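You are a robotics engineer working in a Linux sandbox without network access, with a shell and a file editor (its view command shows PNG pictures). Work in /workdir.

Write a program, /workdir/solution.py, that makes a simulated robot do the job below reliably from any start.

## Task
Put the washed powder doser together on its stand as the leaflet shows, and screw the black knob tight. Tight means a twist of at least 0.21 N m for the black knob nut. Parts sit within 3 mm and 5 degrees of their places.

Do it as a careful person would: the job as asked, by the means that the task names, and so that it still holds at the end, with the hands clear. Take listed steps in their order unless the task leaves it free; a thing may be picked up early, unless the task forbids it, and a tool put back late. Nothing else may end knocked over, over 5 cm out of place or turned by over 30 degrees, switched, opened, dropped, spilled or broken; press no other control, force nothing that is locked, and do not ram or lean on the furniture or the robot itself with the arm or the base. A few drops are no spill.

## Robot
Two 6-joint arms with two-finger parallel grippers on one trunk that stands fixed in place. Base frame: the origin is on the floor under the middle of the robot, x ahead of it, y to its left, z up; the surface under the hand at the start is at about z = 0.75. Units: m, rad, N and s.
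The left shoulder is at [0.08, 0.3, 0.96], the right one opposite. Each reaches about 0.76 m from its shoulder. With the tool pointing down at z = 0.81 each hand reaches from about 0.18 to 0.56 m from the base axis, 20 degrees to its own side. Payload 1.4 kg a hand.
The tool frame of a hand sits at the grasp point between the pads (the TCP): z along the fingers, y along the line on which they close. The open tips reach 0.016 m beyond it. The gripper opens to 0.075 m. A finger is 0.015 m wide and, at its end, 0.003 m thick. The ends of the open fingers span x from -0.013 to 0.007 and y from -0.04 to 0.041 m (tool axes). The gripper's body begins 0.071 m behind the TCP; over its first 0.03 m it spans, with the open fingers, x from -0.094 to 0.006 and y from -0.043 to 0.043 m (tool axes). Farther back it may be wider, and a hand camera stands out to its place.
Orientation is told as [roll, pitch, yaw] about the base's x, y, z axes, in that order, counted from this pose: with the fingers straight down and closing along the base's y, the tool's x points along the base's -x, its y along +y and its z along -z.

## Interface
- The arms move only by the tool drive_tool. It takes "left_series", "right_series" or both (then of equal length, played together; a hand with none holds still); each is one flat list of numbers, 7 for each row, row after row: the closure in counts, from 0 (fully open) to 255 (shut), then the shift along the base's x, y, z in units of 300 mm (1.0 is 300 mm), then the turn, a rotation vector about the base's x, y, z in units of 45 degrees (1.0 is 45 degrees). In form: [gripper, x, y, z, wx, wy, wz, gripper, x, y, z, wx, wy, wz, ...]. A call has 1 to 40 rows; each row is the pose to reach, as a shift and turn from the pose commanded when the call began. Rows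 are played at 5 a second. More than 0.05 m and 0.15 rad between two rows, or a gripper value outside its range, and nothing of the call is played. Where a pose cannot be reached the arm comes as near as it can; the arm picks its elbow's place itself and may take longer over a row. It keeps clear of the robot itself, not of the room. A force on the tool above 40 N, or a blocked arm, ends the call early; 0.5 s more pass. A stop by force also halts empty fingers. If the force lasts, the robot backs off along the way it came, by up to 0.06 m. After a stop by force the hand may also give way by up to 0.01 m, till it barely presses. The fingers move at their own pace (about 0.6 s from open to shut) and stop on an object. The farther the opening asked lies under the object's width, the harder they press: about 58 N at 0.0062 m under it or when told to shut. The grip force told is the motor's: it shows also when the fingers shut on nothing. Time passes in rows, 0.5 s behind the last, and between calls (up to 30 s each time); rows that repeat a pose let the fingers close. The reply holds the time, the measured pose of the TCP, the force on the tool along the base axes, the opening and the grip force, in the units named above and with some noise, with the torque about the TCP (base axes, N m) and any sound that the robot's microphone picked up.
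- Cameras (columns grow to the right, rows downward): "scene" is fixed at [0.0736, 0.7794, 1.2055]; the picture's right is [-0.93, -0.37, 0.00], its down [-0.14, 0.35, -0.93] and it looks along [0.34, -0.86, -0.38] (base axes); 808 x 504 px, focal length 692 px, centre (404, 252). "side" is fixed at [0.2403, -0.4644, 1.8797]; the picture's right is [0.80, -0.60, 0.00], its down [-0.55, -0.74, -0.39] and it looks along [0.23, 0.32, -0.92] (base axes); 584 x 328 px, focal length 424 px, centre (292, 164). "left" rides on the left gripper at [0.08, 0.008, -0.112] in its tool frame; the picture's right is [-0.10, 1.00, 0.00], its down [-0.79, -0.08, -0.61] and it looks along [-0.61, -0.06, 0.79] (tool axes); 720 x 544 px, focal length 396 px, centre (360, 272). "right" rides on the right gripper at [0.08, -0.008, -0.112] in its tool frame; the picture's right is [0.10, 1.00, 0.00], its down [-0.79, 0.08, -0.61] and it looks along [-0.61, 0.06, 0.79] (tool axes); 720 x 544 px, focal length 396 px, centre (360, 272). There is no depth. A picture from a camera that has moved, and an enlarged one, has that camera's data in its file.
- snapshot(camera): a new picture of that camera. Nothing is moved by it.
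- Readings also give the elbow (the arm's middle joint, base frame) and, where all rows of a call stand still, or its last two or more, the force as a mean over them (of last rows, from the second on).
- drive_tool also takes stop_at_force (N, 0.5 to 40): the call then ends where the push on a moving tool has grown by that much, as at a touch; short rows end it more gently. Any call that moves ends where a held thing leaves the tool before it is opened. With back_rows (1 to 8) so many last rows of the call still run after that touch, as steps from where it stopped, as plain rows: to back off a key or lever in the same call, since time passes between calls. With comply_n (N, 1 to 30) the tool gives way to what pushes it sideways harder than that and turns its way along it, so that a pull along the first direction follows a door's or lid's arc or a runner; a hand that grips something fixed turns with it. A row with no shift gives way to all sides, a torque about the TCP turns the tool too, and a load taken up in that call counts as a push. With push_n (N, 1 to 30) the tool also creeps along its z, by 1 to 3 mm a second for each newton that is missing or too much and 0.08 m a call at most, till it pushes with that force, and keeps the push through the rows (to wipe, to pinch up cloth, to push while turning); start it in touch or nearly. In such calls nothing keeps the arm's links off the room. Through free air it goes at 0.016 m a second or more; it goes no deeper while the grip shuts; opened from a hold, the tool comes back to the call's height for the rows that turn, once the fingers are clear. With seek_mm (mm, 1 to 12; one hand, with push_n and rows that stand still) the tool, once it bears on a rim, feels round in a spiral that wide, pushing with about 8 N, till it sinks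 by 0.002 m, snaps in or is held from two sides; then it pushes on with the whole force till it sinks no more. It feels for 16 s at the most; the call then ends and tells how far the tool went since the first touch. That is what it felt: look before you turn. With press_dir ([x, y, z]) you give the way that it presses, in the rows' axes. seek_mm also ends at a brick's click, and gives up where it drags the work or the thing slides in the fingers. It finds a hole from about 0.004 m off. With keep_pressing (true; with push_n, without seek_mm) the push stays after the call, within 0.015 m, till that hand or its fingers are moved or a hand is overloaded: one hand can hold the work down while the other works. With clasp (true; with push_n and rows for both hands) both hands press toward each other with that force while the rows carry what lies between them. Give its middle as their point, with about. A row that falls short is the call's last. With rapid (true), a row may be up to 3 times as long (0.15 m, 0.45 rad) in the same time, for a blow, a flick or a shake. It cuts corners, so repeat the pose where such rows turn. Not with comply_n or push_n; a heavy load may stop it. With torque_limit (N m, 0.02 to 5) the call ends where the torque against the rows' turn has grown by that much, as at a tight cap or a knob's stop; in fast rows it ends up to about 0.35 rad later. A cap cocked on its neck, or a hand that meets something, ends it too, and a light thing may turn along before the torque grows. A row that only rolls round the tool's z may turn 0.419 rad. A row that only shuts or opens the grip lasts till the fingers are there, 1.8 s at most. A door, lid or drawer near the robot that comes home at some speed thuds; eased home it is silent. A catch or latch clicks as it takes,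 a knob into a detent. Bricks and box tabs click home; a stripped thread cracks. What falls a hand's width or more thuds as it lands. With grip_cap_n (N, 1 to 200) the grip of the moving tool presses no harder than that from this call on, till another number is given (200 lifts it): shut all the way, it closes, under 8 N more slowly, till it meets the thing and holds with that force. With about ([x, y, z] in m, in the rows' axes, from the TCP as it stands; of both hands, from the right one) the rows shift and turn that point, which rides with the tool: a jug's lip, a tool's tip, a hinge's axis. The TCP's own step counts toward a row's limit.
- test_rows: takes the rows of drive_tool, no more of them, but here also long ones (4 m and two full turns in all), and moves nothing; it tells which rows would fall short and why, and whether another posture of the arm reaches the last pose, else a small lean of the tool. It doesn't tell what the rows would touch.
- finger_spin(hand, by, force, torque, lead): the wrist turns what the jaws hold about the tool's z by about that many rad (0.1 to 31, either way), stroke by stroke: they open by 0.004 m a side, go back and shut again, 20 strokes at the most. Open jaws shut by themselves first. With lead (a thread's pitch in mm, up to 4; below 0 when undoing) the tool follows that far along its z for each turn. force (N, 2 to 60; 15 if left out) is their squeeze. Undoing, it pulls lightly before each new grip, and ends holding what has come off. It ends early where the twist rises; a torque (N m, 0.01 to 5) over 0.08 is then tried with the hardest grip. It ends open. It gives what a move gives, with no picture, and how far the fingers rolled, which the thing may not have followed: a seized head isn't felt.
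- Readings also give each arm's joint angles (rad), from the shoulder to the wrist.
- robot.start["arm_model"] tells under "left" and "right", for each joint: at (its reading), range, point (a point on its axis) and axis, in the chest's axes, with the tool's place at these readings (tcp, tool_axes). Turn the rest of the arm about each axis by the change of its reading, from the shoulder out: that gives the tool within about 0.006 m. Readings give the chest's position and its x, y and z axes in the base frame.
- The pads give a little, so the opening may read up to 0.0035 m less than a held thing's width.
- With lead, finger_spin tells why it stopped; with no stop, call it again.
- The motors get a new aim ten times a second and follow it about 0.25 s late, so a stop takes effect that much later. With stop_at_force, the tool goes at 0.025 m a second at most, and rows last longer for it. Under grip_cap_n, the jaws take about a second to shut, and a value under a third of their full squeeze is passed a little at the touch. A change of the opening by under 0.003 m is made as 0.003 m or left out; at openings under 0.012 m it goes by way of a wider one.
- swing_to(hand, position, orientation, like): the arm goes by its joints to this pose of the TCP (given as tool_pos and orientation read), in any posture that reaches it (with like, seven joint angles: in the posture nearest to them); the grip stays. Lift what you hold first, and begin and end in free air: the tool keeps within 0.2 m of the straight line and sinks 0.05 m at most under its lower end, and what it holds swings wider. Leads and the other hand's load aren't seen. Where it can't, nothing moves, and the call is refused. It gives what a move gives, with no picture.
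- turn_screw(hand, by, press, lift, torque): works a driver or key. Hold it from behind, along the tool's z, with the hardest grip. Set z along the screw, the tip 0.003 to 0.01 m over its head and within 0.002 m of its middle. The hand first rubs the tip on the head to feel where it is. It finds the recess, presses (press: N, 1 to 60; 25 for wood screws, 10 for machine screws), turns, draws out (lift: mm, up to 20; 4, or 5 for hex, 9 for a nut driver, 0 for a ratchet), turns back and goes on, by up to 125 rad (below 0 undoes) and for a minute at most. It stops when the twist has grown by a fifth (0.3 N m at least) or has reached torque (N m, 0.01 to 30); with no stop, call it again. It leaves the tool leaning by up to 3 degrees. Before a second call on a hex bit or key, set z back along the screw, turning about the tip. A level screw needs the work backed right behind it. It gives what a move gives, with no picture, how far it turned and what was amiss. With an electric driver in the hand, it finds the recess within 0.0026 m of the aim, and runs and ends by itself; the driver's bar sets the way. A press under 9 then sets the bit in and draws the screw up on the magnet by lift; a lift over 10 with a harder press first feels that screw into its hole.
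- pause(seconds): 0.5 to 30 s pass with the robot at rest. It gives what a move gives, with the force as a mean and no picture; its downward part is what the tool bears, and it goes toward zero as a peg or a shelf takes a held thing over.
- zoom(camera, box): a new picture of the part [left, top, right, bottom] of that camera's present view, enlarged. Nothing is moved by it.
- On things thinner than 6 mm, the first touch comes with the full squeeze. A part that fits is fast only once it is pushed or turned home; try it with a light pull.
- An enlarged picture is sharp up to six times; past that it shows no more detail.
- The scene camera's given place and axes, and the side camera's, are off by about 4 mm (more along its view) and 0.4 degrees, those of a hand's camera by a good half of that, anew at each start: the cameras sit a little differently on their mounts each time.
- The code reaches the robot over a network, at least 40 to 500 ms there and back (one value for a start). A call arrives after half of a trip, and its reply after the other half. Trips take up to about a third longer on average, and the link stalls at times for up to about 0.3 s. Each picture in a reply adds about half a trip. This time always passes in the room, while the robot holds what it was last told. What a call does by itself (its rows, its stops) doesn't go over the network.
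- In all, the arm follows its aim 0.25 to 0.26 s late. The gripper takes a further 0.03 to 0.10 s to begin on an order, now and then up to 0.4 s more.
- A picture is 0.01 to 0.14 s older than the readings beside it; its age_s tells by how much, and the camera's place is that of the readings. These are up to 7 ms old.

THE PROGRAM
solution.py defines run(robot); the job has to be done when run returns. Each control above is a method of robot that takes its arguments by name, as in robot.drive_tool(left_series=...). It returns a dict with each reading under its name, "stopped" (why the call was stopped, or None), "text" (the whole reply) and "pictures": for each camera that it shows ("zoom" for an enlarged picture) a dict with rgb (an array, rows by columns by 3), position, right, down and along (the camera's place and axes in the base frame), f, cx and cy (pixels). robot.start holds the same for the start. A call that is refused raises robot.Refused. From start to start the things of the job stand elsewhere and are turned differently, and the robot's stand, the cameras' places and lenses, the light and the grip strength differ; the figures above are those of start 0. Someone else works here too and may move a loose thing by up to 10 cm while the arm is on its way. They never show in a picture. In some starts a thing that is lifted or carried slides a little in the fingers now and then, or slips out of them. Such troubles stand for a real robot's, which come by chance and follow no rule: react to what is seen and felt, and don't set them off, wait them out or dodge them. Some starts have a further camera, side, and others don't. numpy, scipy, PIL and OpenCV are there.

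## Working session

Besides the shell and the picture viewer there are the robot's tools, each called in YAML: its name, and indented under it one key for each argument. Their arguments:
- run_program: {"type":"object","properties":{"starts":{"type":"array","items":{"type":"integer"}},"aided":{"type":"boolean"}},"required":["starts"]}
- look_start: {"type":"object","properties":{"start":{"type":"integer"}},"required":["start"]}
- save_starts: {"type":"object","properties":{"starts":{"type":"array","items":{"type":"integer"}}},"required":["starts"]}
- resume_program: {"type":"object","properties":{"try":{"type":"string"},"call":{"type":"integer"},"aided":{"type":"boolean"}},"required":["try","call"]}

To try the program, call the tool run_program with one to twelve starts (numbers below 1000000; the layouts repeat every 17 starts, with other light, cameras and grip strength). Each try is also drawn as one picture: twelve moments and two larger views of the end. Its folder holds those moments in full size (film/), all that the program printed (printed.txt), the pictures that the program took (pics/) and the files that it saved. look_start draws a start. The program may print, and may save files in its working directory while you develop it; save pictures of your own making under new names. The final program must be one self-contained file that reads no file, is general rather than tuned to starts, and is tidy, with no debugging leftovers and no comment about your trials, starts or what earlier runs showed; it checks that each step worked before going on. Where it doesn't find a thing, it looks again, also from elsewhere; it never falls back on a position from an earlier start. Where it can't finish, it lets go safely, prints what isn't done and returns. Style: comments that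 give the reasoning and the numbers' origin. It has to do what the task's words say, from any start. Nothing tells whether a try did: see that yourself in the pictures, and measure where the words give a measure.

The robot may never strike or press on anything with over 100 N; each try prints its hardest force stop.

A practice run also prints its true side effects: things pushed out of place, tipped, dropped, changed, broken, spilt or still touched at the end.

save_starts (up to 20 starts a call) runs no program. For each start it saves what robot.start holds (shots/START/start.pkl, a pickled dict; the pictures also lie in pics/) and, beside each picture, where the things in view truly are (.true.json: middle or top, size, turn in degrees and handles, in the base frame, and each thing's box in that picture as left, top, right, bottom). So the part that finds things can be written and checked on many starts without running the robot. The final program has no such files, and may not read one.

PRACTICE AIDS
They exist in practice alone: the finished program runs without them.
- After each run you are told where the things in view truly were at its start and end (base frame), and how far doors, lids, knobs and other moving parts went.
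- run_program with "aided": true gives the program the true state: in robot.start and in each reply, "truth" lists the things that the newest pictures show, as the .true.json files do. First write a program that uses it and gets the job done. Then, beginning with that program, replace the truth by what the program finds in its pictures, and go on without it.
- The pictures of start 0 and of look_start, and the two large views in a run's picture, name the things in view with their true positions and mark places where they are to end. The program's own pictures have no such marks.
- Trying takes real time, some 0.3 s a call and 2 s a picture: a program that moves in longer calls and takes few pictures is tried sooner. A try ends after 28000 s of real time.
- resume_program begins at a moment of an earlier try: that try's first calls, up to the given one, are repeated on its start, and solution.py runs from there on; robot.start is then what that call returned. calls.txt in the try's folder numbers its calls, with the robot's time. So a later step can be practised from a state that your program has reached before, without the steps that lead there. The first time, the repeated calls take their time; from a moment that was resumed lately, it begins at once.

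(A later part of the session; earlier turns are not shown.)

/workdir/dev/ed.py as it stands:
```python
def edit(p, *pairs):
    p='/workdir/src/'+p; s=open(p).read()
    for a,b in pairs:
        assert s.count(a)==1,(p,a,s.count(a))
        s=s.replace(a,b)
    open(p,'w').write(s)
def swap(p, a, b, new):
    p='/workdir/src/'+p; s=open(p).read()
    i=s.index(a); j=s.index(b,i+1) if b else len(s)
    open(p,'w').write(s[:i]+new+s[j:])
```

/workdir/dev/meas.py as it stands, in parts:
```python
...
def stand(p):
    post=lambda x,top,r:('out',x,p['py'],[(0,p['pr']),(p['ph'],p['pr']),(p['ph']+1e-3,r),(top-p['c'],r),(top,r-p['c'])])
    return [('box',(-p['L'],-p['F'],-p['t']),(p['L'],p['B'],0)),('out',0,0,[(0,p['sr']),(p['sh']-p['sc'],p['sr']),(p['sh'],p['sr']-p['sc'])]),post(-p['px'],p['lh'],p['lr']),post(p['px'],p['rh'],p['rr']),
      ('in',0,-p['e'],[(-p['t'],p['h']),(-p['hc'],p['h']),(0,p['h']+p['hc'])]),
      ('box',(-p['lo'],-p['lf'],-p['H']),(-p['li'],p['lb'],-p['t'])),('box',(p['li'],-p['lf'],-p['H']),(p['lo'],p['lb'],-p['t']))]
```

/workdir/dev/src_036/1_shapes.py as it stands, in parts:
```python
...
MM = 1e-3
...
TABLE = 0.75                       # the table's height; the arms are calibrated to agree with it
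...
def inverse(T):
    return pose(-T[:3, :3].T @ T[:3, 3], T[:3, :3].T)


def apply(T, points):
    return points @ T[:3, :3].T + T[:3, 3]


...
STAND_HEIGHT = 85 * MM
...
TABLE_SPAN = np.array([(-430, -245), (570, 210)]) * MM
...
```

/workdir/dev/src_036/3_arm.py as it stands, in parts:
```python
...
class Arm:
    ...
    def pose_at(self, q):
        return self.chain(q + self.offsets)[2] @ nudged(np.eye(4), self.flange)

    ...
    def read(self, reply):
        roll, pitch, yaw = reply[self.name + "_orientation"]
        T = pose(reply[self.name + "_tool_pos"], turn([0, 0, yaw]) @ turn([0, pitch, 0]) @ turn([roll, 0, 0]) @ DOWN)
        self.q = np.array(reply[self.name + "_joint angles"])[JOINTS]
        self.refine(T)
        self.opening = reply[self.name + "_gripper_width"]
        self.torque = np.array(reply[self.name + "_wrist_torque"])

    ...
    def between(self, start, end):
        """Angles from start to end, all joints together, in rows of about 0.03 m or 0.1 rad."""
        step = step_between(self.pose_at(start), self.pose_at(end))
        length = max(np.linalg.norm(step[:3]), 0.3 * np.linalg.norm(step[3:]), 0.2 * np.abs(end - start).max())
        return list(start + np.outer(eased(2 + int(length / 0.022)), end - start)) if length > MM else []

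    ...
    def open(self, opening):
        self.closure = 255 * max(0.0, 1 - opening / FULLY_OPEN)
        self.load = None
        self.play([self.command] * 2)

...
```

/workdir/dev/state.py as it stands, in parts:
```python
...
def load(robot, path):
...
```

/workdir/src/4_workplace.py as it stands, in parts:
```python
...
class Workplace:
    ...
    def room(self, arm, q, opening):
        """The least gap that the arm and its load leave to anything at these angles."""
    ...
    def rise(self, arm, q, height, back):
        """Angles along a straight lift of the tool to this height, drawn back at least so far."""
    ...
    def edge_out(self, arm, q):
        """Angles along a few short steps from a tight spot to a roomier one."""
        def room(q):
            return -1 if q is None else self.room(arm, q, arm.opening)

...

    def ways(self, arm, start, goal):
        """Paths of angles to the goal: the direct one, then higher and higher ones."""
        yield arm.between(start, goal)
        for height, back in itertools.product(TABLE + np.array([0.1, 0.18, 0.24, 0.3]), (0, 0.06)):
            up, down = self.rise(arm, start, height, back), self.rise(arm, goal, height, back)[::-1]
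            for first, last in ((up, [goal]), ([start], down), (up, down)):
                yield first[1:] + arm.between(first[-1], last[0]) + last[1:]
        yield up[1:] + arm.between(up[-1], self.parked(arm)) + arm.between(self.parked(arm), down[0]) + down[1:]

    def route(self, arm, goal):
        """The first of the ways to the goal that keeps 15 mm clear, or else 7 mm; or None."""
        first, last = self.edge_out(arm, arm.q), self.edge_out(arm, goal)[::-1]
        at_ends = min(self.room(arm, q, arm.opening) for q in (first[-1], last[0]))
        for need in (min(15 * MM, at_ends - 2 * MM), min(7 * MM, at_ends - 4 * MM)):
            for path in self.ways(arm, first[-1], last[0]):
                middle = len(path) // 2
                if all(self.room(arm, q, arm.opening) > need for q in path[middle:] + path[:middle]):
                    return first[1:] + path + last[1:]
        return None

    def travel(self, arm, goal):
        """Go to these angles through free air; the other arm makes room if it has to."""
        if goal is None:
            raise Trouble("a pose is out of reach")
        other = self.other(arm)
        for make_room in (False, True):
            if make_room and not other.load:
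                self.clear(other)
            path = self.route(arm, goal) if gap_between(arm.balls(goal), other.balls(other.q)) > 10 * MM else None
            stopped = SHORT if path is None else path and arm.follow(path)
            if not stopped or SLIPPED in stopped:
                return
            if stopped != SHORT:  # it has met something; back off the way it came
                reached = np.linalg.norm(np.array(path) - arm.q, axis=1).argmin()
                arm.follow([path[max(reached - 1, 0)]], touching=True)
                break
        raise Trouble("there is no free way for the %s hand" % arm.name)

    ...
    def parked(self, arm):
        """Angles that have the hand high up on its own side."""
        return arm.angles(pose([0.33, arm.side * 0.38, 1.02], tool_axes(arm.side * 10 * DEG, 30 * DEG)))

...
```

```bash
cd /workdir && python3 - <<'E'
exec(open('dev/ed.py').read())
swap('4_workplace.py','    def ways(self, arm, start, goal):','    def travel(self, arm, goal):','''    def ways(self, arm, start, goal):
        """Paths of angles to the goal: the direct one, then higher and higher ones.  A load gets more choice."""
        heights = (0.07, 0.1, 0.125, 0.15, 0.18, 0.21, 0.24, 0.3) if arm.load else (0.1, 0.18, 0.24, 0.3)
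        for height, back in itertools.product(heights, (-0.06, -0.03, 0, 0.06) if arm.load else (0, 0.06)):
            up = self.rise(arm, start, TABLE + height, back)
            down = self.rise(arm, goal, TABLE + height, max(back, 0))[::-1]
            for first, last in ((up, [goal]), ([start], down), (up, down)):
                yield first[1:] + arm.between(first[-1], last[0]) + last[1:]
        yield up[1:] + arm.between(up[-1], self.parked(arm)) + arm.between(self.parked(arm), down[0]) + down[1:]

    def peril(self, arm, path):
        """How likely the load would end on the floor if it fell somewhere along this path.

        A part that falls bounces about as far as it fell, and keeps its speed for some three rows.
        """
        middle = apply(arm.grasp, arm.load.shape.middle)
        _, depth, height = np.array([apply(inverse(self.stand.T) @ arm.pose_at(q), middle) for q in path]).T
        from_edge = depth[1:] + 3 * np.diff(depth) - TABLE_SPAN[0, 1]
        return np.exp(-from_edge / np.maximum(height[1:] + STAND_HEIGHT, 0.02)).sum()

    def route(self, arm, goal):
        """The first of the ways to the goal that keeps 15 mm clear, or else 7 mm; or None."""
        first, last = self.edge_out(arm, arm.q), self.edge_out(arm, goal)[::-1]
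        at_ends = min(self.room(arm, q, arm.opening) for q in (first[-1], last[0]))
        for need in (min(15 * MM, at_ends - 2 * MM), min(7 * MM, at_ends - 4 * MM)):
            ways = self.ways(arm, first[-1], last[0])
            for path in sorted(ways, key=lambda way: self.peril(arm, first[-1:] + way)) if arm.load else ways:
                middle = len(path) // 2
                if all(self.room(arm, q, arm.opening) > need for q in path[middle:] + path[:middle]):
                    return first[1:] + path + last[1:]
        return None

''')
E
grep -n "def travel" -B3 -A3 src/4_workplace.py; cd dev; time python3 t29.py v > /tmp/t29.txt; tail -10 /tmp/t29.txt; grep none /tmp/t29.txt; awk '{gsub(/[\[\]]/," ")} {n=NF; if ($(n-6)+0<35 && $1 ~ /state/) print}' /tmp/t29.txt
```

```text
162-                    return first[1:] + path + last[1:]
163-        return None
164-
165:    def travel(self, arm, goal):
166-        """Go to these angles through free air; the other arm makes room if it has to."""
167-        if goal is None:
168-            raise Trouble("a pose is out of reach")
('black knob nut', 0) 15 start edge 95 min edge 85 (worst 54) h there 51 hmax 180 hend 180 rows 17 t 0.5 risk 0.30 backward 3
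('black knob nut', 1) 30 start edge 95 min edge 72 (worst 39) h there 56 hmax 130 hend 107 rows 33 t 0.8 risk 0.24 backward 18
('blue cup wheel', 0) 15 start edge 144 min edge 144 (worst 108) h there 51 hmax 203 hend 149 rows 24 t 0.7 risk 0.22 backward 0
('measuring cup', 0) 45 start edge 79 min edge 79 (worst 47) h there 52 hmax 176 hend 145 rows 19 t 0.5 risk 0.25 backward 0
('measuring cup', 1) 30 start edge 77 min edge 62 (worst 22) h there 77 hmax 191 hend 99 rows 37 t 0.9 risk 0.33 backward 10
('outlet spout', 0) 15 start edge 83 min edge 83 (worst 41) h there 60 hmax 130 hend 129 rows 15 t 0.5 risk 0.27 backward 0
('outlet spout', 1) 30 start edge 83 min edge 75 (worst 41) h there 52 hmax 159 hend 105 rows 32 t 0.8 risk 0.26 backward 4
('powder hopper', 0) 15 start edge 177 min edge 177 (worst 142) h there 108 hmax 220 hend 210 rows 31 t 0.6 risk 0.30 backward 0
('white wear plate', 0) 15 start edge 255 min edge 243 (worst 226) h there 179 hmax 185 hend 179 rows 18 t 0.5 risk 0.19 backward 9
('yellow top plate', 0) 15 start edge 238 min edge 238 (worst 217) h there 67 hmax 193 hend 178 rows 20 t 0.5 risk 0.18 backward 0
031_start68/state_3.pkl ('measuring cup', 1)  105.4  21.9 289.1 289.1 144.6  45.0   0.9   0.5 
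033_start69/state_3.pkl ('measuring cup', 1)  51.8 31.9 37.5 50.8 45.8 35.0  0.9  0.4 
033_start72/state_3.pkl ('measuring cup', 1)   62.9  23.0 227.6 227.6 144.6  40.0   1.1   0.5 
real	2m41.533s
user	2m41.085s
sys	0m0.540s
```

```bash
cd /workdir && python3 - <<'E'
exec(open('dev/ed.py').read())
edit('4_workplace.py',
('''        heights = (0.07, 0.1,''','''        yield arm.between(start, goal)
        heights = (0.07, 0.1,'''),
('''        """The first of the ways to the goal that keeps 15 mm clear, or else 7 mm; or None."""
''','''        """The first of the ways to the goal, or with a load the safest, that keeps well clear of things; or None."""
'''),
('''        for need in (min(15 * MM, at_ends - 2 * MM), min(7 * MM, at_ends - 4 * MM)):
            ways = self.ways(arm, first[-1], last[0])
''','''        for margin, easing in ((22, 2), (15, 2), (7, 4))[not arm.load:]:  # mm
            need, ways = min(margin * MM, at_ends - easing * MM), self.ways(arm, first[-1], last[0])
'''))
E
cd dev; time python3 t29.py v > /tmp/t29.txt; tail -10 /tmp/t29.txt; grep none /tmp/t29.txt; awk '{gsub(/[\[\]]/," ")} {n=NF; if ($(n-6)+0<35 && $1 ~ /state/) print}' /tmp/t29.txt; cd ..; python3 dev/build.py final; awk 'length>118' solution.py
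```

```text
('black knob nut', 0) 15 start edge 95 min edge 88 (worst 54) h there 52 hmax 180 hend 180 rows 18 t 0.5 risk 0.31 backward 2
('black knob nut', 1) 30 start edge 95 min edge 71 (worst 39) h there 61 hmax 133 hend 107 rows 33 t 0.8 risk 0.26 backward 18
('blue cup wheel', 0) 15 start edge 144 min edge 144 (worst 108) h there 51 hmax 203 hend 149 rows 24 t 0.7 risk 0.22 backward 0
('measuring cup', 0) 45 start edge 79 min edge 79 (worst 47) h there 52 hmax 176 hend 145 rows 19 t 0.6 risk 0.25 backward 0
('measuring cup', 1) 30 start edge 77 min edge 64 (worst 22) h there 75 hmax 193 hend 99 rows 38 t 1.0 risk 0.34 backward 9
('outlet spout', 0) 15 start edge 83 min edge 83 (worst 41) h there 60 hmax 130 hend 129 rows 15 t 0.5 risk 0.27 backward 0
('outlet spout', 1) 30 start edge 83 min edge 75 (worst 41) h there 56 hmax 170 hend 105 rows 33 t 0.8 risk 0.29 backward 4
('powder hopper', 0) 15 start edge 177 min edge 177 (worst 142) h there 113 hmax 260 hend 210 rows 33 t 0.7 risk 0.34 backward 0
('white wear plate', 0) 15 start edge 255 min edge 243 (worst 226) h there 179 hmax 194 hend 179 rows 19 t 0.6 risk 0.20 backward 9
('yellow top plate', 0) 15 start edge 238 min edge 238 (worst 217) h there 119 hmax 199 hend 178 rows 20 t 0.5 risk 0.20 backward 0
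031_start68/state_3.pkl ('measuring cup', 1)  105.4  21.9 289.1 289.1 144.6  45.0   0.9   0.5 
033_start69/state_3.pkl ('measuring cup', 1)  51.8 32.0 42.9 59.7 45.8 37.0  0.9  0.4 
033_start72/state_3.pkl ('measuring cup', 1)   62.9  23.0 227.6 227.6 144.6  40.0   1.3   0.5 
2233 lines
real	2m55.469s
user	2m52.112s
sys	0m0.736s
```

```bash
cd /workdir && sed -i 's/((22, 2), (15, 2), (7, 4))/((18, 2), (15, 2), (7, 4))/' src/4_workplace.py && cd dev && python3 t29.py | tail -10; cd ..; python3 dev/build.py final; awk 'length>118' solution.py; sed -n '/def ways/,/def travel/p' solution.py; cp solution.py dev/solution_040.py
```

```text
('black knob nut', 0) 15 start edge 95 min edge 85 (worst 54) h there 48 hmax 180 hend 180 rows 18 t 0.5 risk 0.30 backward 3
('black knob nut', 1) 30 start edge 95 min edge 72 (worst 39) h there 57 hmax 132 hend 107 rows 33 t 0.9 risk 0.25 backward 18
('blue cup wheel', 0) 15 start edge 144 min edge 144 (worst 108) h there 51 hmax 203 hend 149 rows 24 t 0.8 risk 0.22 backward 0
('measuring cup', 0) 45 start edge 79 min edge 79 (worst 47) h there 52 hmax 176 hend 145 rows 19 t 0.6 risk 0.25 backward 0
('measuring cup', 1) 30 start edge 77 min edge 64 (worst 22) h there 80 hmax 193 hend 99 rows 37 t 1.1 risk 0.33 backward 10
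('outlet spout', 0) 15 start edge 83 min edge 83 (worst 41) h there 60 hmax 130 hend 129 rows 15 t 0.5 risk 0.27 backward 0
('outlet spout', 1) 30 start edge 83 min edge 77 (worst 41) h there 53 hmax 166 hend 105 rows 33 t 0.9 risk 0.28 backward 3
('powder hopper', 0) 15 start edge 177 min edge 177 (worst 142) h there 108 hmax 228 hend 210 rows 32 t 0.7 risk 0.31 backward 0
('white wear plate', 0) 15 start edge 255 min edge 243 (worst 226) h there 179 hmax 194 hend 179 rows 19 t 0.6 risk 0.20 backward 9
('yellow top plate', 0) 15 start edge 238 min edge 238 (worst 217) h there 67 hmax 193 hend 178 rows 20 t 0.5 risk 0.18 backward 0
2233 lines
    def ways(self, arm, start, goal):
        """Paths of angles to the goal: the direct one, then higher and higher ones.  A load gets more choice."""
        yield arm.between(start, goal)
        heights = (0.07, 0.1, 0.125, 0.15, 0.18, 0.21, 0.24, 0.3) if arm.load else (0.1, 0.18, 0.24, 0.3)
        for height, back in itertools.product(heights, (-0.06, -0.03, 0, 0.06) if arm.load else (0, 0.06)):
            up = self.rise(arm, start, TABLE + height, back)
            down = self.rise(arm, goal, TABLE + height, max(back, 0))[::-1]
            for first, last in ((up, [goal]), ([start], down), (up, down)):
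                yield first[1:] + arm.between(first[-1], last[0]) + last[1:]
        yield up[1:] + arm.between(up[-1], self.parked(arm)) + arm.between(self.parked(arm), down[0]) + down[1:]

    def peril(self, arm, path):
        """How likely the load would end on the floor if it fell somewhere along this path.

        A part that falls bounces about as far as it fell, and keeps its speed for some three rows.
        """
        middle = apply(arm.grasp, arm.load.shape.middle)
        _, depth, height = np.array([apply(inverse(self.stand.T) @ arm.pose_at(q), middle) for q in path]).T
        from_edge = depth[1:] + 3 * np.diff(depth) - TABLE_SPAN[0, 1]
        return np.exp(-from_edge / np.maximum(height[1:] + STAND_HEIGHT, 0.02)).sum()

    def route(self, arm, goal):
        """The first of the ways to the goal, or with a load the safest, that keeps well clear of things; or None."""
        first, last = self.edge_out(arm, arm.q), self.edge_out(arm, goal)[::-1]
        at_ends = min(self.room(arm, q, arm.opening) for q in (first[-1], last[0]))
        for margin, easing in ((18, 2), (15, 2), (7, 4))[not arm.load:]:  # mm
            need, ways = min(margin * MM, at_ends - easing * MM), self.ways(arm, first[-1], last[0])
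            for path in sorted(ways, key=lambda way: self.peril(arm, first[-1:] + way)) if arm.load else ways:
                middle = len(path) // 2
                if all(self.room(arm, q, arm.opening) > need for q in path[middle:] + path[:middle]):
                    return first[1:] + path + last[1:]
        return None

    def travel(self, arm, goal):
```

run_program:
  starts: [82,83,84,85,86,87,88,89]

```text
start 82: the program ran to its end; ended at 1170 s after 493 calls; force stops 0; side effects: none; picture: runs/040_start82/film.png
truly, at the start (base frame, m): outlet spout middle [0.359, 0.153, 0.772], turned -63.0 degrees; white wear plate middle [0.549, 0.249, 0.765], turned -44.0 degrees; blue cup wheel middle [0.442, 0.32, 0.762], turned -73.0 degrees; measuring cup middle [0.412, -0.041, 0.768], turned -90.0 degrees; measuring cup middle [0.491, -0.182, 0.768], turned -101.0 degrees; measuring cup middle [0.455, -0.293, 0.768], turned -96.0 degrees; yellow top plate middle [0.622, -0.187, 0.764], turned -102.0 degrees; powder hopper middle [0.6, -0.375, 0.791], turned -5.0 degrees; black knob nut middle [0.406, 0.091, 0.761], turned 125.0 degrees; berry powder tub middle [0.666, 0.404, 0.806], turned -82.0 degrees; orange powder tub middle [0.69, 0.282, 0.806], turned -94.0 degrees; leaflet middle [0.793, -0.254, 0.899], turned -79.0 degrees
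truly, at the end (base frame, m): outlet spout middle [0.542, 0.024, 0.821], turned -93.0 degrees; white wear plate middle [0.581, 0.031, 0.85], turned -79.0 degrees; blue cup wheel middle [0.581, 0.031, 0.855], turned -79.0 degrees; measuring cup middle [0.594, 0.069, 0.861], turned -99.0 degrees; measuring cup middle [0.607, 0.001, 0.861], turned -90.0 degrees; measuring cup middle [0.542, 0.023, 0.861], turned -66.0 degrees; yellow top plate middle [0.581, 0.031, 0.881], turned -79.0 degrees; powder hopper middle [0.621, 0.039, 0.921], turned 101.0 degrees; black knob nut middle [0.637, -0.046, 0.897], turned 93.0 degrees; berry powder tub middle [0.666, 0.404, 0.806], turned -82.0 degrees; orange powder tub middle [0.69, 0.282, 0.806], turned -94.0 degrees
The doser is put together; the knob was tightened with about 0.37 N m.

start 83: the program ran to its end; ended at 972 s after 451 calls; force stops 0; side effects: none; picture: runs/040_start83/film.png
truly, at the start (base frame, m): outlet spout middle [0.425, 0.118, 0.772], turned -107.0 degrees; white wear plate middle [0.579, 0.141, 0.765], turned -56.0 degrees; blue cup wheel middle [0.513, 0.249, 0.762], turned -82.0 degrees; measuring cup middle [0.459, -0.101, 0.768], turned -122.0 degrees; measuring cup middle [0.446, -0.168, 0.768], turned -93.0 degrees; measuring cup middle [0.375, -0.284, 0.768], turned -99.0 degrees; yellow top plate middle [0.55, -0.292, 0.764], turned -108.0 degrees; powder hopper middle [0.492, -0.468, 0.791], turned 5.0 degrees; black knob nut middle [0.386, -0.064, 0.761], turned 70.0 degrees; leaflet middle [0.712, -0.396, 0.899], turned -92.0 degrees; berry powder tub middle [0.725, 0.269, 0.806], turned -94.0 degrees; orange powder tub middle [0.724, 0.144, 0.806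], turned -106.0 degrees
truly, at the end (base frame, m): outlet spout middle [0.527, -0.079, 0.821], turned -129.0 degrees; white wear plate middle [0.567, -0.079, 0.85], turned -90.0 degrees; blue cup wheel middle [0.567, -0.079, 0.855], turned -90.0 degrees; measuring cup middle [0.586, -0.114, 0.861], turned -134.0 degrees; measuring cup middle [0.587, -0.044, 0.861], turned -84.0 degrees; measuring cup middle [0.527, -0.078, 0.861], turned -71.0 degrees; yellow top plate middle [0.567, -0.079, 0.881], turned -91.0 degrees; powder hopper middle [0.607, -0.079, 0.921], turned 89.0 degrees; black knob nut middle [0.605, -0.166, 0.897], turned 52.0 degrees; leaflet middle [0.712, -0.396, 0.899], turned -92.0 degrees
The doser is put together; the knob was tightened with about 0.34 N m.

start 84: the program ran to its end; ended at 904 s after 474 calls; force stops 0; side effects: none; picture: runs/040_start84/film.png
truly, at the start (base frame, m): outlet spout middle [0.447, 0.1, 0.772], turned -57.0 degrees; white wear plate middle [0.618, 0.085, 0.765], turned -70.0 degrees; blue cup wheel middle [0.521, 0.206, 0.762], turned -92.0 degrees; measuring cup middle [0.468, -0.136, 0.768], turned -58.0 degrees; measuring cup middle [0.406, -0.308, 0.768], turned -97.0 degrees; measuring cup middle [0.431, -0.415, 0.768], turned -72.0 degrees; yellow top plate middle [0.585, -0.33, 0.764], turned -112.0 degrees; powder hopper middle [0.502, -0.5, 0.791], turned -6.0 degrees; black knob nut middle [0.486, 0.039, 0.761], turned 97.0 degrees; berry powder tub middle [0.767, 0.233, 0.806], turned -95.0 degrees; orange powder tub middle [0.762, 0.108, 0.806], turned -107.0 degrees; leaflet middle [0.735, -0.434, 0.899], turned -92.0 degrees
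truly, at the end (base frame, m): outlet spout middle [0.559, -0.109, 0.821], turned -89.0 degrees; white wear plate middle [0.598, -0.111, 0.85], turned -92.0 degrees; blue cup wheel middle [0.599, -0.111, 0.855], turned -92.0 degrees; measuring cup middle [0.62, -0.077, 0.861], turned -41.0 degrees; measuring cup middle [0.559, -0.109, 0.861], turned -81.0 degrees; measuring cup middle [0.617, -0.146, 0.861], turned -36.0 degrees; yellow top plate middle [0.599, -0.111, 0.881], turned -93.0 degrees; powder hopper middle [0.638, -0.112, 0.921], turned 88.0 degrees; black knob nut middle [0.635, -0.198, 0.897], turned 93.0 degrees; leaflet middle [0.735, -0.434, 0.899], turned -92.0 degrees
The doser is put together; the knob was tightened with about 0.28 N m.

start 85: the program ran to its end; ended at 886 s after 434 calls; force stops 0; side effects: none; picture: runs/040_start85/film.png
truly, at the start (base frame, m): outlet spout middle [0.386, 0.071, 0.772], turned -69.0 degrees; white wear plate middle [0.59, 0.178, 0.765], turned -64.0 degrees; blue cup wheel middle [0.456, 0.236, 0.762], turned -83.0 degrees; measuring cup middle [0.44, -0.146, 0.768], turned -95.0 degrees; measuring cup middle [0.41, -0.291, 0.768], turned -80.0 degrees; measuring cup middle [0.423, -0.345, 0.768], turned -77.0 degrees; yellow top plate middle [0.577, -0.307, 0.764], turned -113.0 degrees; powder hopper middle [0.548, -0.474, 0.791], turned -2.0 degrees; black knob nut middle [0.457, 0.0, 0.761], turned 116.0 degrees; leaflet middle [0.73, -0.394, 0.899], turned -91.0 degrees; berry powder tub middle [0.738, 0.276, 0.806], turned -94.0 degrees; orange powder tub middle [0.737, 0.151, 0.806], turned -106.0 degrees
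truly, at the end (base frame, m): outlet spout middle [0.539, -0.072, 0.821], turned -95.0 degrees; white wear plate middle [0.58, -0.072, 0.85], turned -91.0 degrees; blue cup wheel middle [0.579, -0.072, 0.855], turned -92.0 degrees; measuring cup middle [0.6, -0.038, 0.861], turned -78.0 degrees; measuring cup middle [0.539, -0.071, 0.861], turned -52.0 degrees; measuring cup middle [0.598, -0.107, 0.861], turned -54.0 degrees; yellow top plate middle [0.579, -0.073, 0.881], turned -92.0 degrees; powder hopper middle [0.62, -0.072, 0.921], turned 89.0 degrees; black knob nut middle [0.618, -0.159, 0.897], turned 120.0 degrees; leaflet middle [0.73, -0.394, 0.899], turned -91.0 degrees
The doser is put together; the knob was tightened with about 0.34 N m.

start 86: the program ran to its end; ended at 1150 s after 534 calls; force stops 0; side effects: none; picture: runs/040_start86/film.png
truly, at the start (base frame, m): outlet spout middle [0.398, 0.182, 0.772], turned -79.0 degrees; white wear plate middle [0.569, 0.26, 0.765], turned -42.0 degrees; blue cup wheel middle [0.463, 0.328, 0.762], turned -70.0 degrees; measuring cup middle [0.497, -0.049, 0.768], turned -50.0 degrees; measuring cup middle [0.464, -0.157, 0.768], turned -103.0 degrees; measuring cup middle [0.532, -0.273, 0.768], turned -97.0 degrees; yellow top plate middle [0.666, -0.176, 0.764], turned -97.0 degrees; powder hopper middle [0.668, -0.37, 0.791], turned 27.0 degrees; black knob nut middle [0.505, 0.065, 0.761], turned 130.0 degrees; berry powder tub middle [0.68, 0.42, 0.806], turned -80.0 degrees; orange powder tub middle [0.709, 0.299, 0.806], turned -92.0 degrees; leaflet middle [0.834, -0.232, 0.899], turned -77.0 degrees
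truly, at the end (base frame, m): outlet spout middle [0.572, 0.034, 0.821], turned -91.0 degrees; white wear plate middle [0.611, 0.044, 0.85], turned -74.0 degrees; blue cup wheel middle [0.611, 0.044, 0.855], turned -79.0 degrees; measuring cup middle [0.638, 0.014, 0.861], turned -49.0 degrees; measuring cup middle [0.624, 0.082, 0.861], turned -93.0 degrees; measuring cup middle [0.572, 0.036, 0.861], turned -64.0 degrees; yellow top plate middle [0.611, 0.044, 0.881], turned -77.0 degrees; powder hopper middle [0.65, 0.053, 0.921], turned 104.0 degrees; black knob nut middle [0.669, -0.03, 0.897], turned 114.0 degrees; berry powder tub middle [0.68, 0.42, 0.806], turned -80.0 degrees; orange powder tub middle [0.709, 0.299, 0.806], turned -92.0 degrees
Trying again: the blue cup wheel is no longer where it was seen.
The doser is put together; the knob was tightened with about 0.35 N m.

start 87: the program ran to its end; ended at 882 s after 423 calls; force stops 0; side effects: none; picture: runs/040_start87/film.png
truly, at the start (base frame, m): outlet spout middle [0.39, 0.008, 0.772], turned -117.0 degrees; white wear plate middle [0.596, 0.026, 0.765], turned -67.0 degrees; blue cup wheel middle [0.526, 0.135, 0.762], turned -98.0 degrees; measuring cup middle [0.402, -0.249, 0.768], turned -89.0 degrees; measuring cup middle [0.339, -0.374, 0.768], turned -123.0 degrees; measuring cup middle [0.364, -0.435, 0.768], turned -101.0 degrees; yellow top plate middle [0.493, -0.403, 0.764], turned -122.0 degrees; powder hopper middle [0.386, -0.537, 0.791], turned -23.0 degrees; black knob nut middle [0.389, -0.106, 0.761], turned 67.0 degrees; leaflet middle [0.63, -0.488, 0.899], turned -101.0 degrees; berry powder tub middle [0.764, 0.124, 0.806],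 turned -105.0 degrees
truly, at the end (base frame, m): outlet spout middle [0.503, -0.18, 0.821], turned -140.0 degrees; white wear plate middle [0.543, -0.188, 0.85], turned -101.0 degrees; blue cup wheel middle [0.543, -0.187, 0.855], turned -101.0 degrees; measuring cup middle [0.569, -0.157, 0.861], turned -82.0 degrees; measuring cup middle [0.504, -0.18, 0.861], turned -95.0 degrees; measuring cup middle [0.556, -0.226, 0.861], turned -94.0 degrees; yellow top plate middle [0.543, -0.188, 0.881], turned -101.0 degrees; powder hopper middle [0.582, -0.196, 0.921], turned 79.0 degrees; black knob nut middle [0.564, -0.28, 0.897], turned 66.0 degrees; leaflet middle [0.63, -0.488, 0.899], turned -101.0 degrees
The doser is put together; the knob was tightened with about 0.36 N m.

start 88: the program ran to its end; ended at 991 s after 484 calls; force stops 0; side effects: none; picture: runs/040_start88/film.png
truly, at the start (base frame, m): outlet spout middle [0.392, 0.041, 0.772], turned -93.0 degrees; white wear plate middle [0.611, 0.125, 0.765], turned -57.0 degrees; blue cup wheel middle [0.466, 0.24, 0.762], turned -76.0 degrees; measuring cup middle [0.459, -0.13, 0.768], turned -62.0 degrees; measuring cup middle [0.43, -0.292, 0.768], turned -101.0 degrees; measuring cup middle [0.457, -0.387, 0.768], turned -108.0 degrees; yellow top plate middle [0.578, -0.323, 0.764], turned -118.0 degrees; powder hopper middle [0.516, -0.479, 0.791], turned 5.0 degrees; black knob nut middle [0.473, -0.004, 0.761], turned 63.0 degrees; leaflet middle [0.738, -0.419, 0.899], turned -92.0 degrees; berry powder tub middle [0.759, 0.25, 0.806], turned -95.0 degrees; orange powder tub middle [0.756, 0.125, 0.806], turned -107.0 degrees
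truly, at the end (base frame, m): outlet spout middle [0.554, -0.094, 0.821], turned -125.0 degrees; white wear plate middle [0.594, -0.095, 0.85], turned -92.0 degrees; blue cup wheel middle [0.594, -0.095, 0.855], turned -93.0 degrees; measuring cup middle [0.616, -0.061, 0.861], turned -45.0 degrees; measuring cup middle [0.612, -0.13, 0.861], turned -84.0 degrees; measuring cup middle [0.554, -0.093, 0.861], turned -73.0 degrees; yellow top plate middle [0.594, -0.095, 0.881], turned -93.0 degrees; powder hopper middle [0.634, -0.096, 0.921], turned 88.0 degrees; black knob nut middle [0.631, -0.182, 0.897], turned 52.0 degrees; leaflet middle [0.738, -0.419, 0.899], turned -92.0 degrees
The doser is put together; the knob was tightened with about 0.39 N m.

start 89: the program ran to its end; ended at 1036 s after 492 calls; force stops 0; side effects: none; picture: runs/040_start89/film.png
truly, at the start (base frame, m): outlet spout middle [0.483, 0.1, 0.772], turned -80.0 degrees; white wear plate middle [0.56, 0.265, 0.765], turned -42.0 degrees; blue cup wheel middle [0.421, 0.337, 0.762], turned -61.0 degrees; measuring cup middle [0.442, -0.009, 0.768], turned -71.0 degrees; measuring cup middle [0.463, -0.156, 0.768], turned -86.0 degrees; measuring cup middle [0.524, -0.241, 0.768], turned -86.0 degrees; yellow top plate middle [0.636, -0.17, 0.764], turned -94.0 degrees; powder hopper middle [0.61, -0.33, 0.791], turned 21.0 degrees; black knob nut middle [0.428, 0.1, 0.761], turned 106.0 degrees; orange powder tub middle [0.7, 0.302, 0.806], turned -92.0 degrees; berry powder tub middle [0.672, 0.424, 0.806], turned -80.0 degrees; leaflet middle [0.822, -0.229, 0.899], turned -77.0 degrees
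truly, at the end (base frame, m): outlet spout middle [0.561, 0.039, 0.821], turned -75.0 degrees; white wear plate middle [0.6, 0.048, 0.85], turned -77.0 degrees; blue cup wheel middle [0.601, 0.048, 0.855], turned -77.0 degrees; measuring cup middle [0.612, 0.086, 0.861], turned -76.0 degrees; measuring cup middle [0.628, 0.018, 0.861], turned -73.0 degrees; measuring cup middle [0.562, 0.039, 0.861], turned -63.0 degrees; yellow top plate middle [0.6, 0.048, 0.881], turned -77.0 degrees; powder hopper middle [0.639, 0.057, 0.921], turned 103.0 degrees; black knob nut middle [0.658, -0.027, 0.897], turned 57.0 degrees; berry powder tub middle [0.672, 0.424, 0.806], turned -80.0 degrees; orange powder tub middle [0.7, 0.302, 0.806], turned -92.0 degrees
The doser is put together; the knob was tightened with about 0.36 N m.
```

```bash
cd /workdir && cmp solution.py dev/solution_040.py && echo same
```

```text
same
```

run_program:
  starts: [90,91,92,93,94,95,96,97]

```text
start 90: the program ran to its end; ended at 960 s after 452 calls; force stops 0; side effects: none; picture: runs/041_start90/film.png
truly, at the start (base frame, m): outlet spout middle [0.396, 0.143, 0.772], turned -67.0 degrees; white wear plate middle [0.574, 0.244, 0.765], turned -50.0 degrees; blue cup wheel middle [0.463, 0.303, 0.762], turned -72.0 degrees; measuring cup middle [0.504, -0.065, 0.768], turned -62.0 degrees; measuring cup middle [0.481, -0.151, 0.768], turned -89.0 degrees; measuring cup middle [0.503, -0.221, 0.768], turned -107.0 degrees; yellow top plate middle [0.64, -0.204, 0.764], turned -100.0 degrees; powder hopper middle [0.591, -0.39, 0.791], turned 16.0 degrees; black knob nut middle [0.449, 0.075, 0.761], turned 97.0 degrees; berry powder tub middle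 [0.695, 0.386, 0.806], turned -83.0 degrees; orange powder tub middle [0.718, 0.263, 0.806], turned -95.0 degrees; leaflet middle [0.814, -0.274, 0.899], turned -80.0 degrees
truly, at the end (base frame, m): outlet spout middle [0.566, 0.006, 0.821], turned -89.0 degrees; white wear plate middle [0.606, 0.014, 0.85], turned -79.0 degrees; blue cup wheel middle [0.606, 0.014, 0.855], turned -78.0 degrees; measuring cup middle [0.632, -0.017, 0.861], turned -72.0 degrees; measuring cup middle [0.618, 0.051, 0.861], turned -81.0 degrees; measuring cup middle [0.567, 0.005, 0.861], turned -88.0 degrees; yellow top plate middle [0.606, 0.014, 0.881], turned -78.0 degrees; powder hopper middle [0.645, 0.021, 0.921], turned 100.0 degrees; black knob nut middle [0.66, -0.064, 0.897], turned 68.0 degrees; berry powder tub middle [0.695, 0.386, 0.806], turned -83.0 degrees
The doser is put together; the knob was tightened with about 0.43 N m.

start 91: the program ran to its end; ended at 1003 s after 454 calls; force stops 0; side effects: none; picture: runs/041_start91/film.png
truly, at the start (base frame, m): outlet spout middle [0.384, -0.002, 0.772], turned -96.0 degrees; white wear plate middle [0.608, 0.071, 0.765], turned -61.0 degrees; blue cup wheel middle [0.517, 0.182, 0.762], turned -76.0 degrees; measuring cup middle [0.475, -0.163, 0.768], turned -115.0 degrees; measuring cup middle [0.37, -0.254, 0.768], turned -59.0 degrees; measuring cup middle [0.349, -0.394, 0.768], turned -132.0 degrees; yellow top plate middle [0.536, -0.373, 0.764], turned -114.0 degrees; powder hopper middle [0.478, -0.521, 0.791], turned -18.0 degrees; black knob nut middle [0.45, -0.037, 0.761], turned 69.0 degrees; leaflet middle [0.688, -0.449, 0.899], turned -95.0 degrees; berry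 powder tub middle [0.766, 0.184, 0.806], turned -99.0 degrees; orange powder tub middle [0.752, 0.06, 0.806], turned -111.0 degrees
truly, at the end (base frame, m): outlet spout middle [0.534, -0.142, 0.821], turned -123.0 degrees; white wear plate middle [0.573, -0.147, 0.85], turned -96.0 degrees; blue cup wheel middle [0.573, -0.146, 0.855], turned -96.0 degrees; measuring cup middle [0.597, -0.114, 0.861], turned -81.0 degrees; measuring cup middle [0.59, -0.183, 0.861], turned -95.0 degrees; measuring cup middle [0.533, -0.142, 0.861], turned -88.0 degrees; yellow top plate middle [0.573, -0.147, 0.881], turned -96.0 degrees; powder hopper middle [0.613, -0.151, 0.921], turned 84.0 degrees; black knob nut middle [0.603, -0.236, 0.897], turned 60.0 degrees; leaflet middle [0.688, -0.449, 0.899], turned -95.0 degrees
The doser is put together; the knob was tightened with about 0.37 N m.

start 92: the program ran to its end; ended at 942 s after 495 calls; force stops 0; side effects: none; picture: runs/041_start92/film.png
truly, at the start (base frame, m): outlet spout middle [0.435, 0.211, 0.772], turned -58.0 degrees; white wear plate middle [0.559, 0.276, 0.765], turned -45.0 degrees; blue cup wheel middle [0.393, 0.34, 0.762], turned -63.0 degrees; measuring cup middle [0.43, -0.04, 0.768], turned -82.0 degrees; measuring cup middle [0.451, -0.112, 0.768], turned -80.0 degrees; measuring cup middle [0.508, -0.131, 0.768], turned -80.0 degrees; yellow top plate middle [0.623, -0.148, 0.764], turned -80.0 degrees; powder hopper middle [0.62, -0.365, 0.791], turned 23.0 degrees; black knob nut middle [0.41, 0.132, 0.761], turned 126.0 degrees; orange powder tub middle [0.699, 0.308, 0.806], turned -91.0 degrees; berry powder tub middle [0.669, 0.43, 0.806], turned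 -79.0 degrees; leaflet middle [0.826, -0.223, 0.899], turned -74.0 degrees
truly, at the end (base frame, m): outlet spout middle [0.563, 0.043, 0.821], turned -72.0 degrees; white wear plate middle [0.602, 0.052, 0.85], turned -76.0 degrees; blue cup wheel middle [0.602, 0.053, 0.855], turned -77.0 degrees; measuring cup middle [0.614, 0.091, 0.861], turned -88.0 degrees; measuring cup middle [0.629, 0.023, 0.861], turned -66.0 degrees; measuring cup middle [0.563, 0.044, 0.861], turned -66.0 degrees; yellow top plate middle [0.602, 0.053, 0.881], turned -77.0 degrees; powder hopper middle [0.64, 0.063, 0.921], turned 104.0 degrees; black knob nut middle [0.662, -0.021, 0.897], turned 100.0 degrees; berry powder tub middle [0.669, 0.43, 0.806], turned -79.0 degrees; orange powder tub middle [0.699, 0.308, 0.806], turned -91.0 degrees
The doser is put together; the knob was tightened with about 0.33 N m.

start 93: the program ran to its end; ended at 878 s after 457 calls; force stops 0; side effects: none; picture: runs/041_start93/film.png
truly, at the start (base frame, m): outlet spout middle [0.384, 0.065, 0.772], turned -80.0 degrees; white wear plate middle [0.584, 0.12, 0.765], turned -56.0 degrees; blue cup wheel middle [0.454, 0.215, 0.762], turned -80.0 degrees; measuring cup middle [0.395, -0.19, 0.768], turned -64.0 degrees; measuring cup middle [0.485, -0.226, 0.768], turned -84.0 degrees; measuring cup middle [0.375, -0.349, 0.768], turned -118.0 degrees; yellow top plate middle [0.564, -0.338, 0.764], turned -109.0 degrees; powder hopper middle [0.48, -0.5, 0.791], turned 4.0 degrees; black knob nut middle [0.41, -0.081, 0.761], turned 77.0 degrees; leaflet middle [0.722, -0.422, 0.899], turned -91.0 degrees; berry powder tub middle [0.73, 0.248, 0.806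], turned -94.0 degrees; orange powder tub middle [0.729, 0.123, 0.806], turned -106.0 degrees
truly, at the end (base frame, m): outlet spout middle [0.532, -0.1, 0.821], turned -110.0 degrees; white wear plate middle [0.572, -0.101, 0.85], turned -91.0 degrees; blue cup wheel middle [0.572, -0.101, 0.855], turned -90.0 degrees; measuring cup middle [0.592, -0.135, 0.861], turned -79.0 degrees; measuring cup middle [0.592, -0.066, 0.861], turned -65.0 degrees; measuring cup middle [0.532, -0.101, 0.861], turned -87.0 degrees; yellow top plate middle [0.572, -0.1, 0.881], turned -90.0 degrees; powder hopper middle [0.612, -0.1, 0.921], turned 89.0 degrees; black knob nut middle [0.611, -0.187, 0.897], turned 69.0 degrees; leaflet middle [0.722, -0.422, 0.899], turned -91.0 degrees
The doser is put together; the knob was tightened with about 0.33 N m.

start 94: the program ran to its end; ended at 877 s after 450 calls; force stops 0; side effects: none; picture: runs/041_start94/film.png
truly, at the start (base frame, m): outlet spout middle [0.406, 0.185, 0.772], turned -55.0 degrees; white wear plate middle [0.563, 0.217, 0.765], turned -47.0 degrees; blue cup wheel middle [0.439, 0.296, 0.762], turned -79.0 degrees; measuring cup middle [0.42, -0.085, 0.768], turned -56.0 degrees; measuring cup middle [0.413, -0.157, 0.768], turned -68.0 degrees; measuring cup middle [0.5, -0.293, 0.768], turned -76.0 degrees; yellow top plate middle [0.6, -0.192, 0.764], turned -97.0 degrees; powder hopper middle [0.542, -0.366, 0.791], turned 11.0 degrees; black knob nut middle [0.375, 0.107, 0.761], turned 78.0 degrees; berry powder tub middle [0.688, 0.366, 0.806], turned -85.0 degrees; orange powder tub middle [0.705, 0.242, 0.806], turned -97.0 degrees; leaflet middle [0.78,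 -0.298, 0.899], turned -82.0 degrees
truly, at the end (base frame, m): outlet spout middle [0.544, -0.008, 0.821], turned -67.0 degrees; white wear plate middle [0.584, -0.002, 0.85], turned -82.0 degrees; blue cup wheel middle [0.584, -0.002, 0.855], turned -82.0 degrees; measuring cup middle [0.599, 0.034, 0.861], turned -59.0 degrees; measuring cup middle [0.608, -0.034, 0.861], turned -58.0 degrees; measuring cup middle [0.544, -0.007, 0.861], turned -47.0 degrees; yellow top plate middle [0.583, -0.002, 0.881], turned -83.0 degrees; powder hopper middle [0.623, 0.003, 0.921], turned 98.0 degrees; black knob nut middle [0.635, -0.082, 0.897], turned 47.0 degrees; berry powder tub middle [0.688, 0.366, 0.806], turned -85.0 degrees; orange powder tub middle [0.705, 0.242, 0.806], turned -97.0 degrees
Trying again: the yellow top plate slipped out of the fingers.
The doser is put together; the knob was tightened with about 0.35 N m.

start 95: the program ran to its end; ended at 892 s after 445 calls; force stops 0; side effects: none; picture: runs/041_start95/film.png
truly, at the start (base frame, m): outlet spout middle [0.449, 0.012, 0.772], turned -67.0 degrees; white wear plate middle [0.589, 0.009, 0.765], turned -68.0 degrees; blue cup wheel middle [0.475, 0.14, 0.762], turned -89.0 degrees; measuring cup middle [0.453, -0.204, 0.768], turned -78.0 degrees; measuring cup middle [0.358, -0.37, 0.768], turned -108.0 degrees; measuring cup middle [0.303, -0.456, 0.768], turned -87.0 degrees; yellow top plate middle [0.497, -0.413, 0.764], turned -120.0 degrees; powder hopper middle [0.441, -0.597, 0.791], turned -4.0 degrees; black knob nut middle [0.389, -0.062, 0.761], turned 117.0 degrees; leaflet middle [0.641, -0.532, 0.899], turned -101.0 degrees; berry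 powder tub middle [0.757, 0.119, 0.806], turned -103.0 degrees
truly, at the end (base frame, m): outlet spout middle [0.502, -0.19, 0.821], turned -119.0 degrees; white wear plate middle [0.541, -0.197, 0.85], turned -100.0 degrees; blue cup wheel middle [0.541, -0.197, 0.855], turned -99.0 degrees; measuring cup middle [0.556, -0.235, 0.861], turned -59.0 degrees; measuring cup middle [0.567, -0.166, 0.861], turned -27.0 degrees; measuring cup middle [0.502, -0.191, 0.861], turned 23.0 degrees; yellow top plate middle [0.542, -0.198, 0.881], turned -100.0 degrees; powder hopper middle [0.581, -0.205, 0.921], turned 80.0 degrees; black knob nut middle [0.565, -0.289, 0.897], turned 103.0 degrees; leaflet middle [0.641, -0.532, 0.899], turned -101.0 degrees
Trying again: the outlet spout is no longer where it was seen.
The doser is put together; the knob was tightened with about 0.48 N m.

start 96: the program ran to its end; ended at 975 s after 454 calls; force stops 0; side effects: none; picture: runs/041_start96/film.png
truly, at the start (base frame, m): outlet spout middle [0.497, 0.004, 0.772], turned -111.0 degrees; white wear plate middle [0.626, -0.019, 0.765], turned -70.0 degrees; blue cup wheel middle [0.529, 0.114, 0.762], turned -87.0 degrees; measuring cup middle [0.341, -0.315, 0.768], turned -76.0 degrees; measuring cup middle [0.393, -0.361, 0.768], turned -132.0 degrees; measuring cup middle [0.384, -0.419, 0.768], turned -74.0 degrees; yellow top plate middle [0.502, -0.444, 0.764], turned -121.0 degrees; powder hopper middle [0.436, -0.592, 0.791], turned -9.0 degrees; black knob nut middle [0.396, -0.119, 0.761], turned 60.0 degrees; leaflet middle [0.627, -0.572, 0.899], turned -103.0 degrees
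truly, at the end (base frame, m): outlet spout middle [0.523, -0.219, 0.821], turned -145.0 degrees; white wear plate middle [0.561, -0.229, 0.85], turned -105.0 degrees; blue cup wheel middle [0.561, -0.229, 0.855], turned -105.0 degrees; measuring cup middle [0.523, -0.218, 0.861], turned -70.0 degrees; measuring cup middle [0.571, -0.268, 0.861], turned -156.0 degrees; measuring cup middle [0.59, -0.201, 0.861], turned -18.0 degrees; yellow top plate middle [0.561, -0.229, 0.881], turned -106.0 degrees; powder hopper middle [0.6, -0.239, 0.921], turned 75.0 degrees; black knob nut middle [0.578, -0.322, 0.897], turned 48.0 degrees; leaflet middle [0.627, -0.572, 0.899], turned -103.0 degrees
The doser is put together; the knob was tightened with about 0.37 N m.

start 97: the program ran to its end; ended at 933 s after 500 calls; force stops 0; side effects: none; picture: runs/041_start97/film.png
truly, at the start (base frame, m): outlet spout middle [0.392, 0.223, 0.772], turned -107.0 degrees; white wear plate middle [0.541, 0.275, 0.765], turned -42.0 degrees; blue cup wheel middle [0.407, 0.351, 0.762], turned -58.0 degrees; measuring cup middle [0.486, -0.101, 0.768], turned -64.0 degrees; measuring cup middle [0.452, -0.052, 0.768], turned -61.0 degrees; measuring cup middle [0.479, -0.188, 0.768], turned -108.0 degrees; yellow top plate middle [0.628, -0.178, 0.764], turned -93.0 degrees; powder hopper middle [0.611, -0.358, 0.791], turned 17.0 degrees; black knob nut middle [0.374, 0.119, 0.761], turned 91.0 degrees; orange powder tub middle [0.681, 0.311, 0.806], turned -92.0 degrees; berry powder tub middle [0.654, 0.433, 0.806], turned -80.0 degrees; leaflet middle [0.797, -0.242, 0.899], turned -78.0 degrees
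truly, at the end (base frame, m): outlet spout middle [0.539, 0.049, 0.821], turned -115.0 degrees; white wear plate middle [0.579, 0.058, 0.85], turned -77.0 degrees; blue cup wheel middle [0.579, 0.058, 0.855], turned -78.0 degrees; measuring cup middle [0.606, 0.028, 0.861], turned -51.0 degrees; measuring cup middle [0.591, 0.096, 0.861], turned -78.0 degrees; measuring cup middle [0.54, 0.05, 0.861], turned -77.0 degrees; yellow top plate middle [0.579, 0.058, 0.881], turned -78.0 degrees; powder hopper middle [0.618, 0.066, 0.921], turned 103.0 degrees; black knob nut middle [0.636, -0.017, 0.897], turned 55.0 degrees; berry powder tub middle [0.654, 0.433, 0.806], turned -80.0 degrees; orange powder tub middle [0.681, 0.311, 0.806], turned -92.0 degrees
The doser is put together; the knob was tightened with about 0.49 N m.
```

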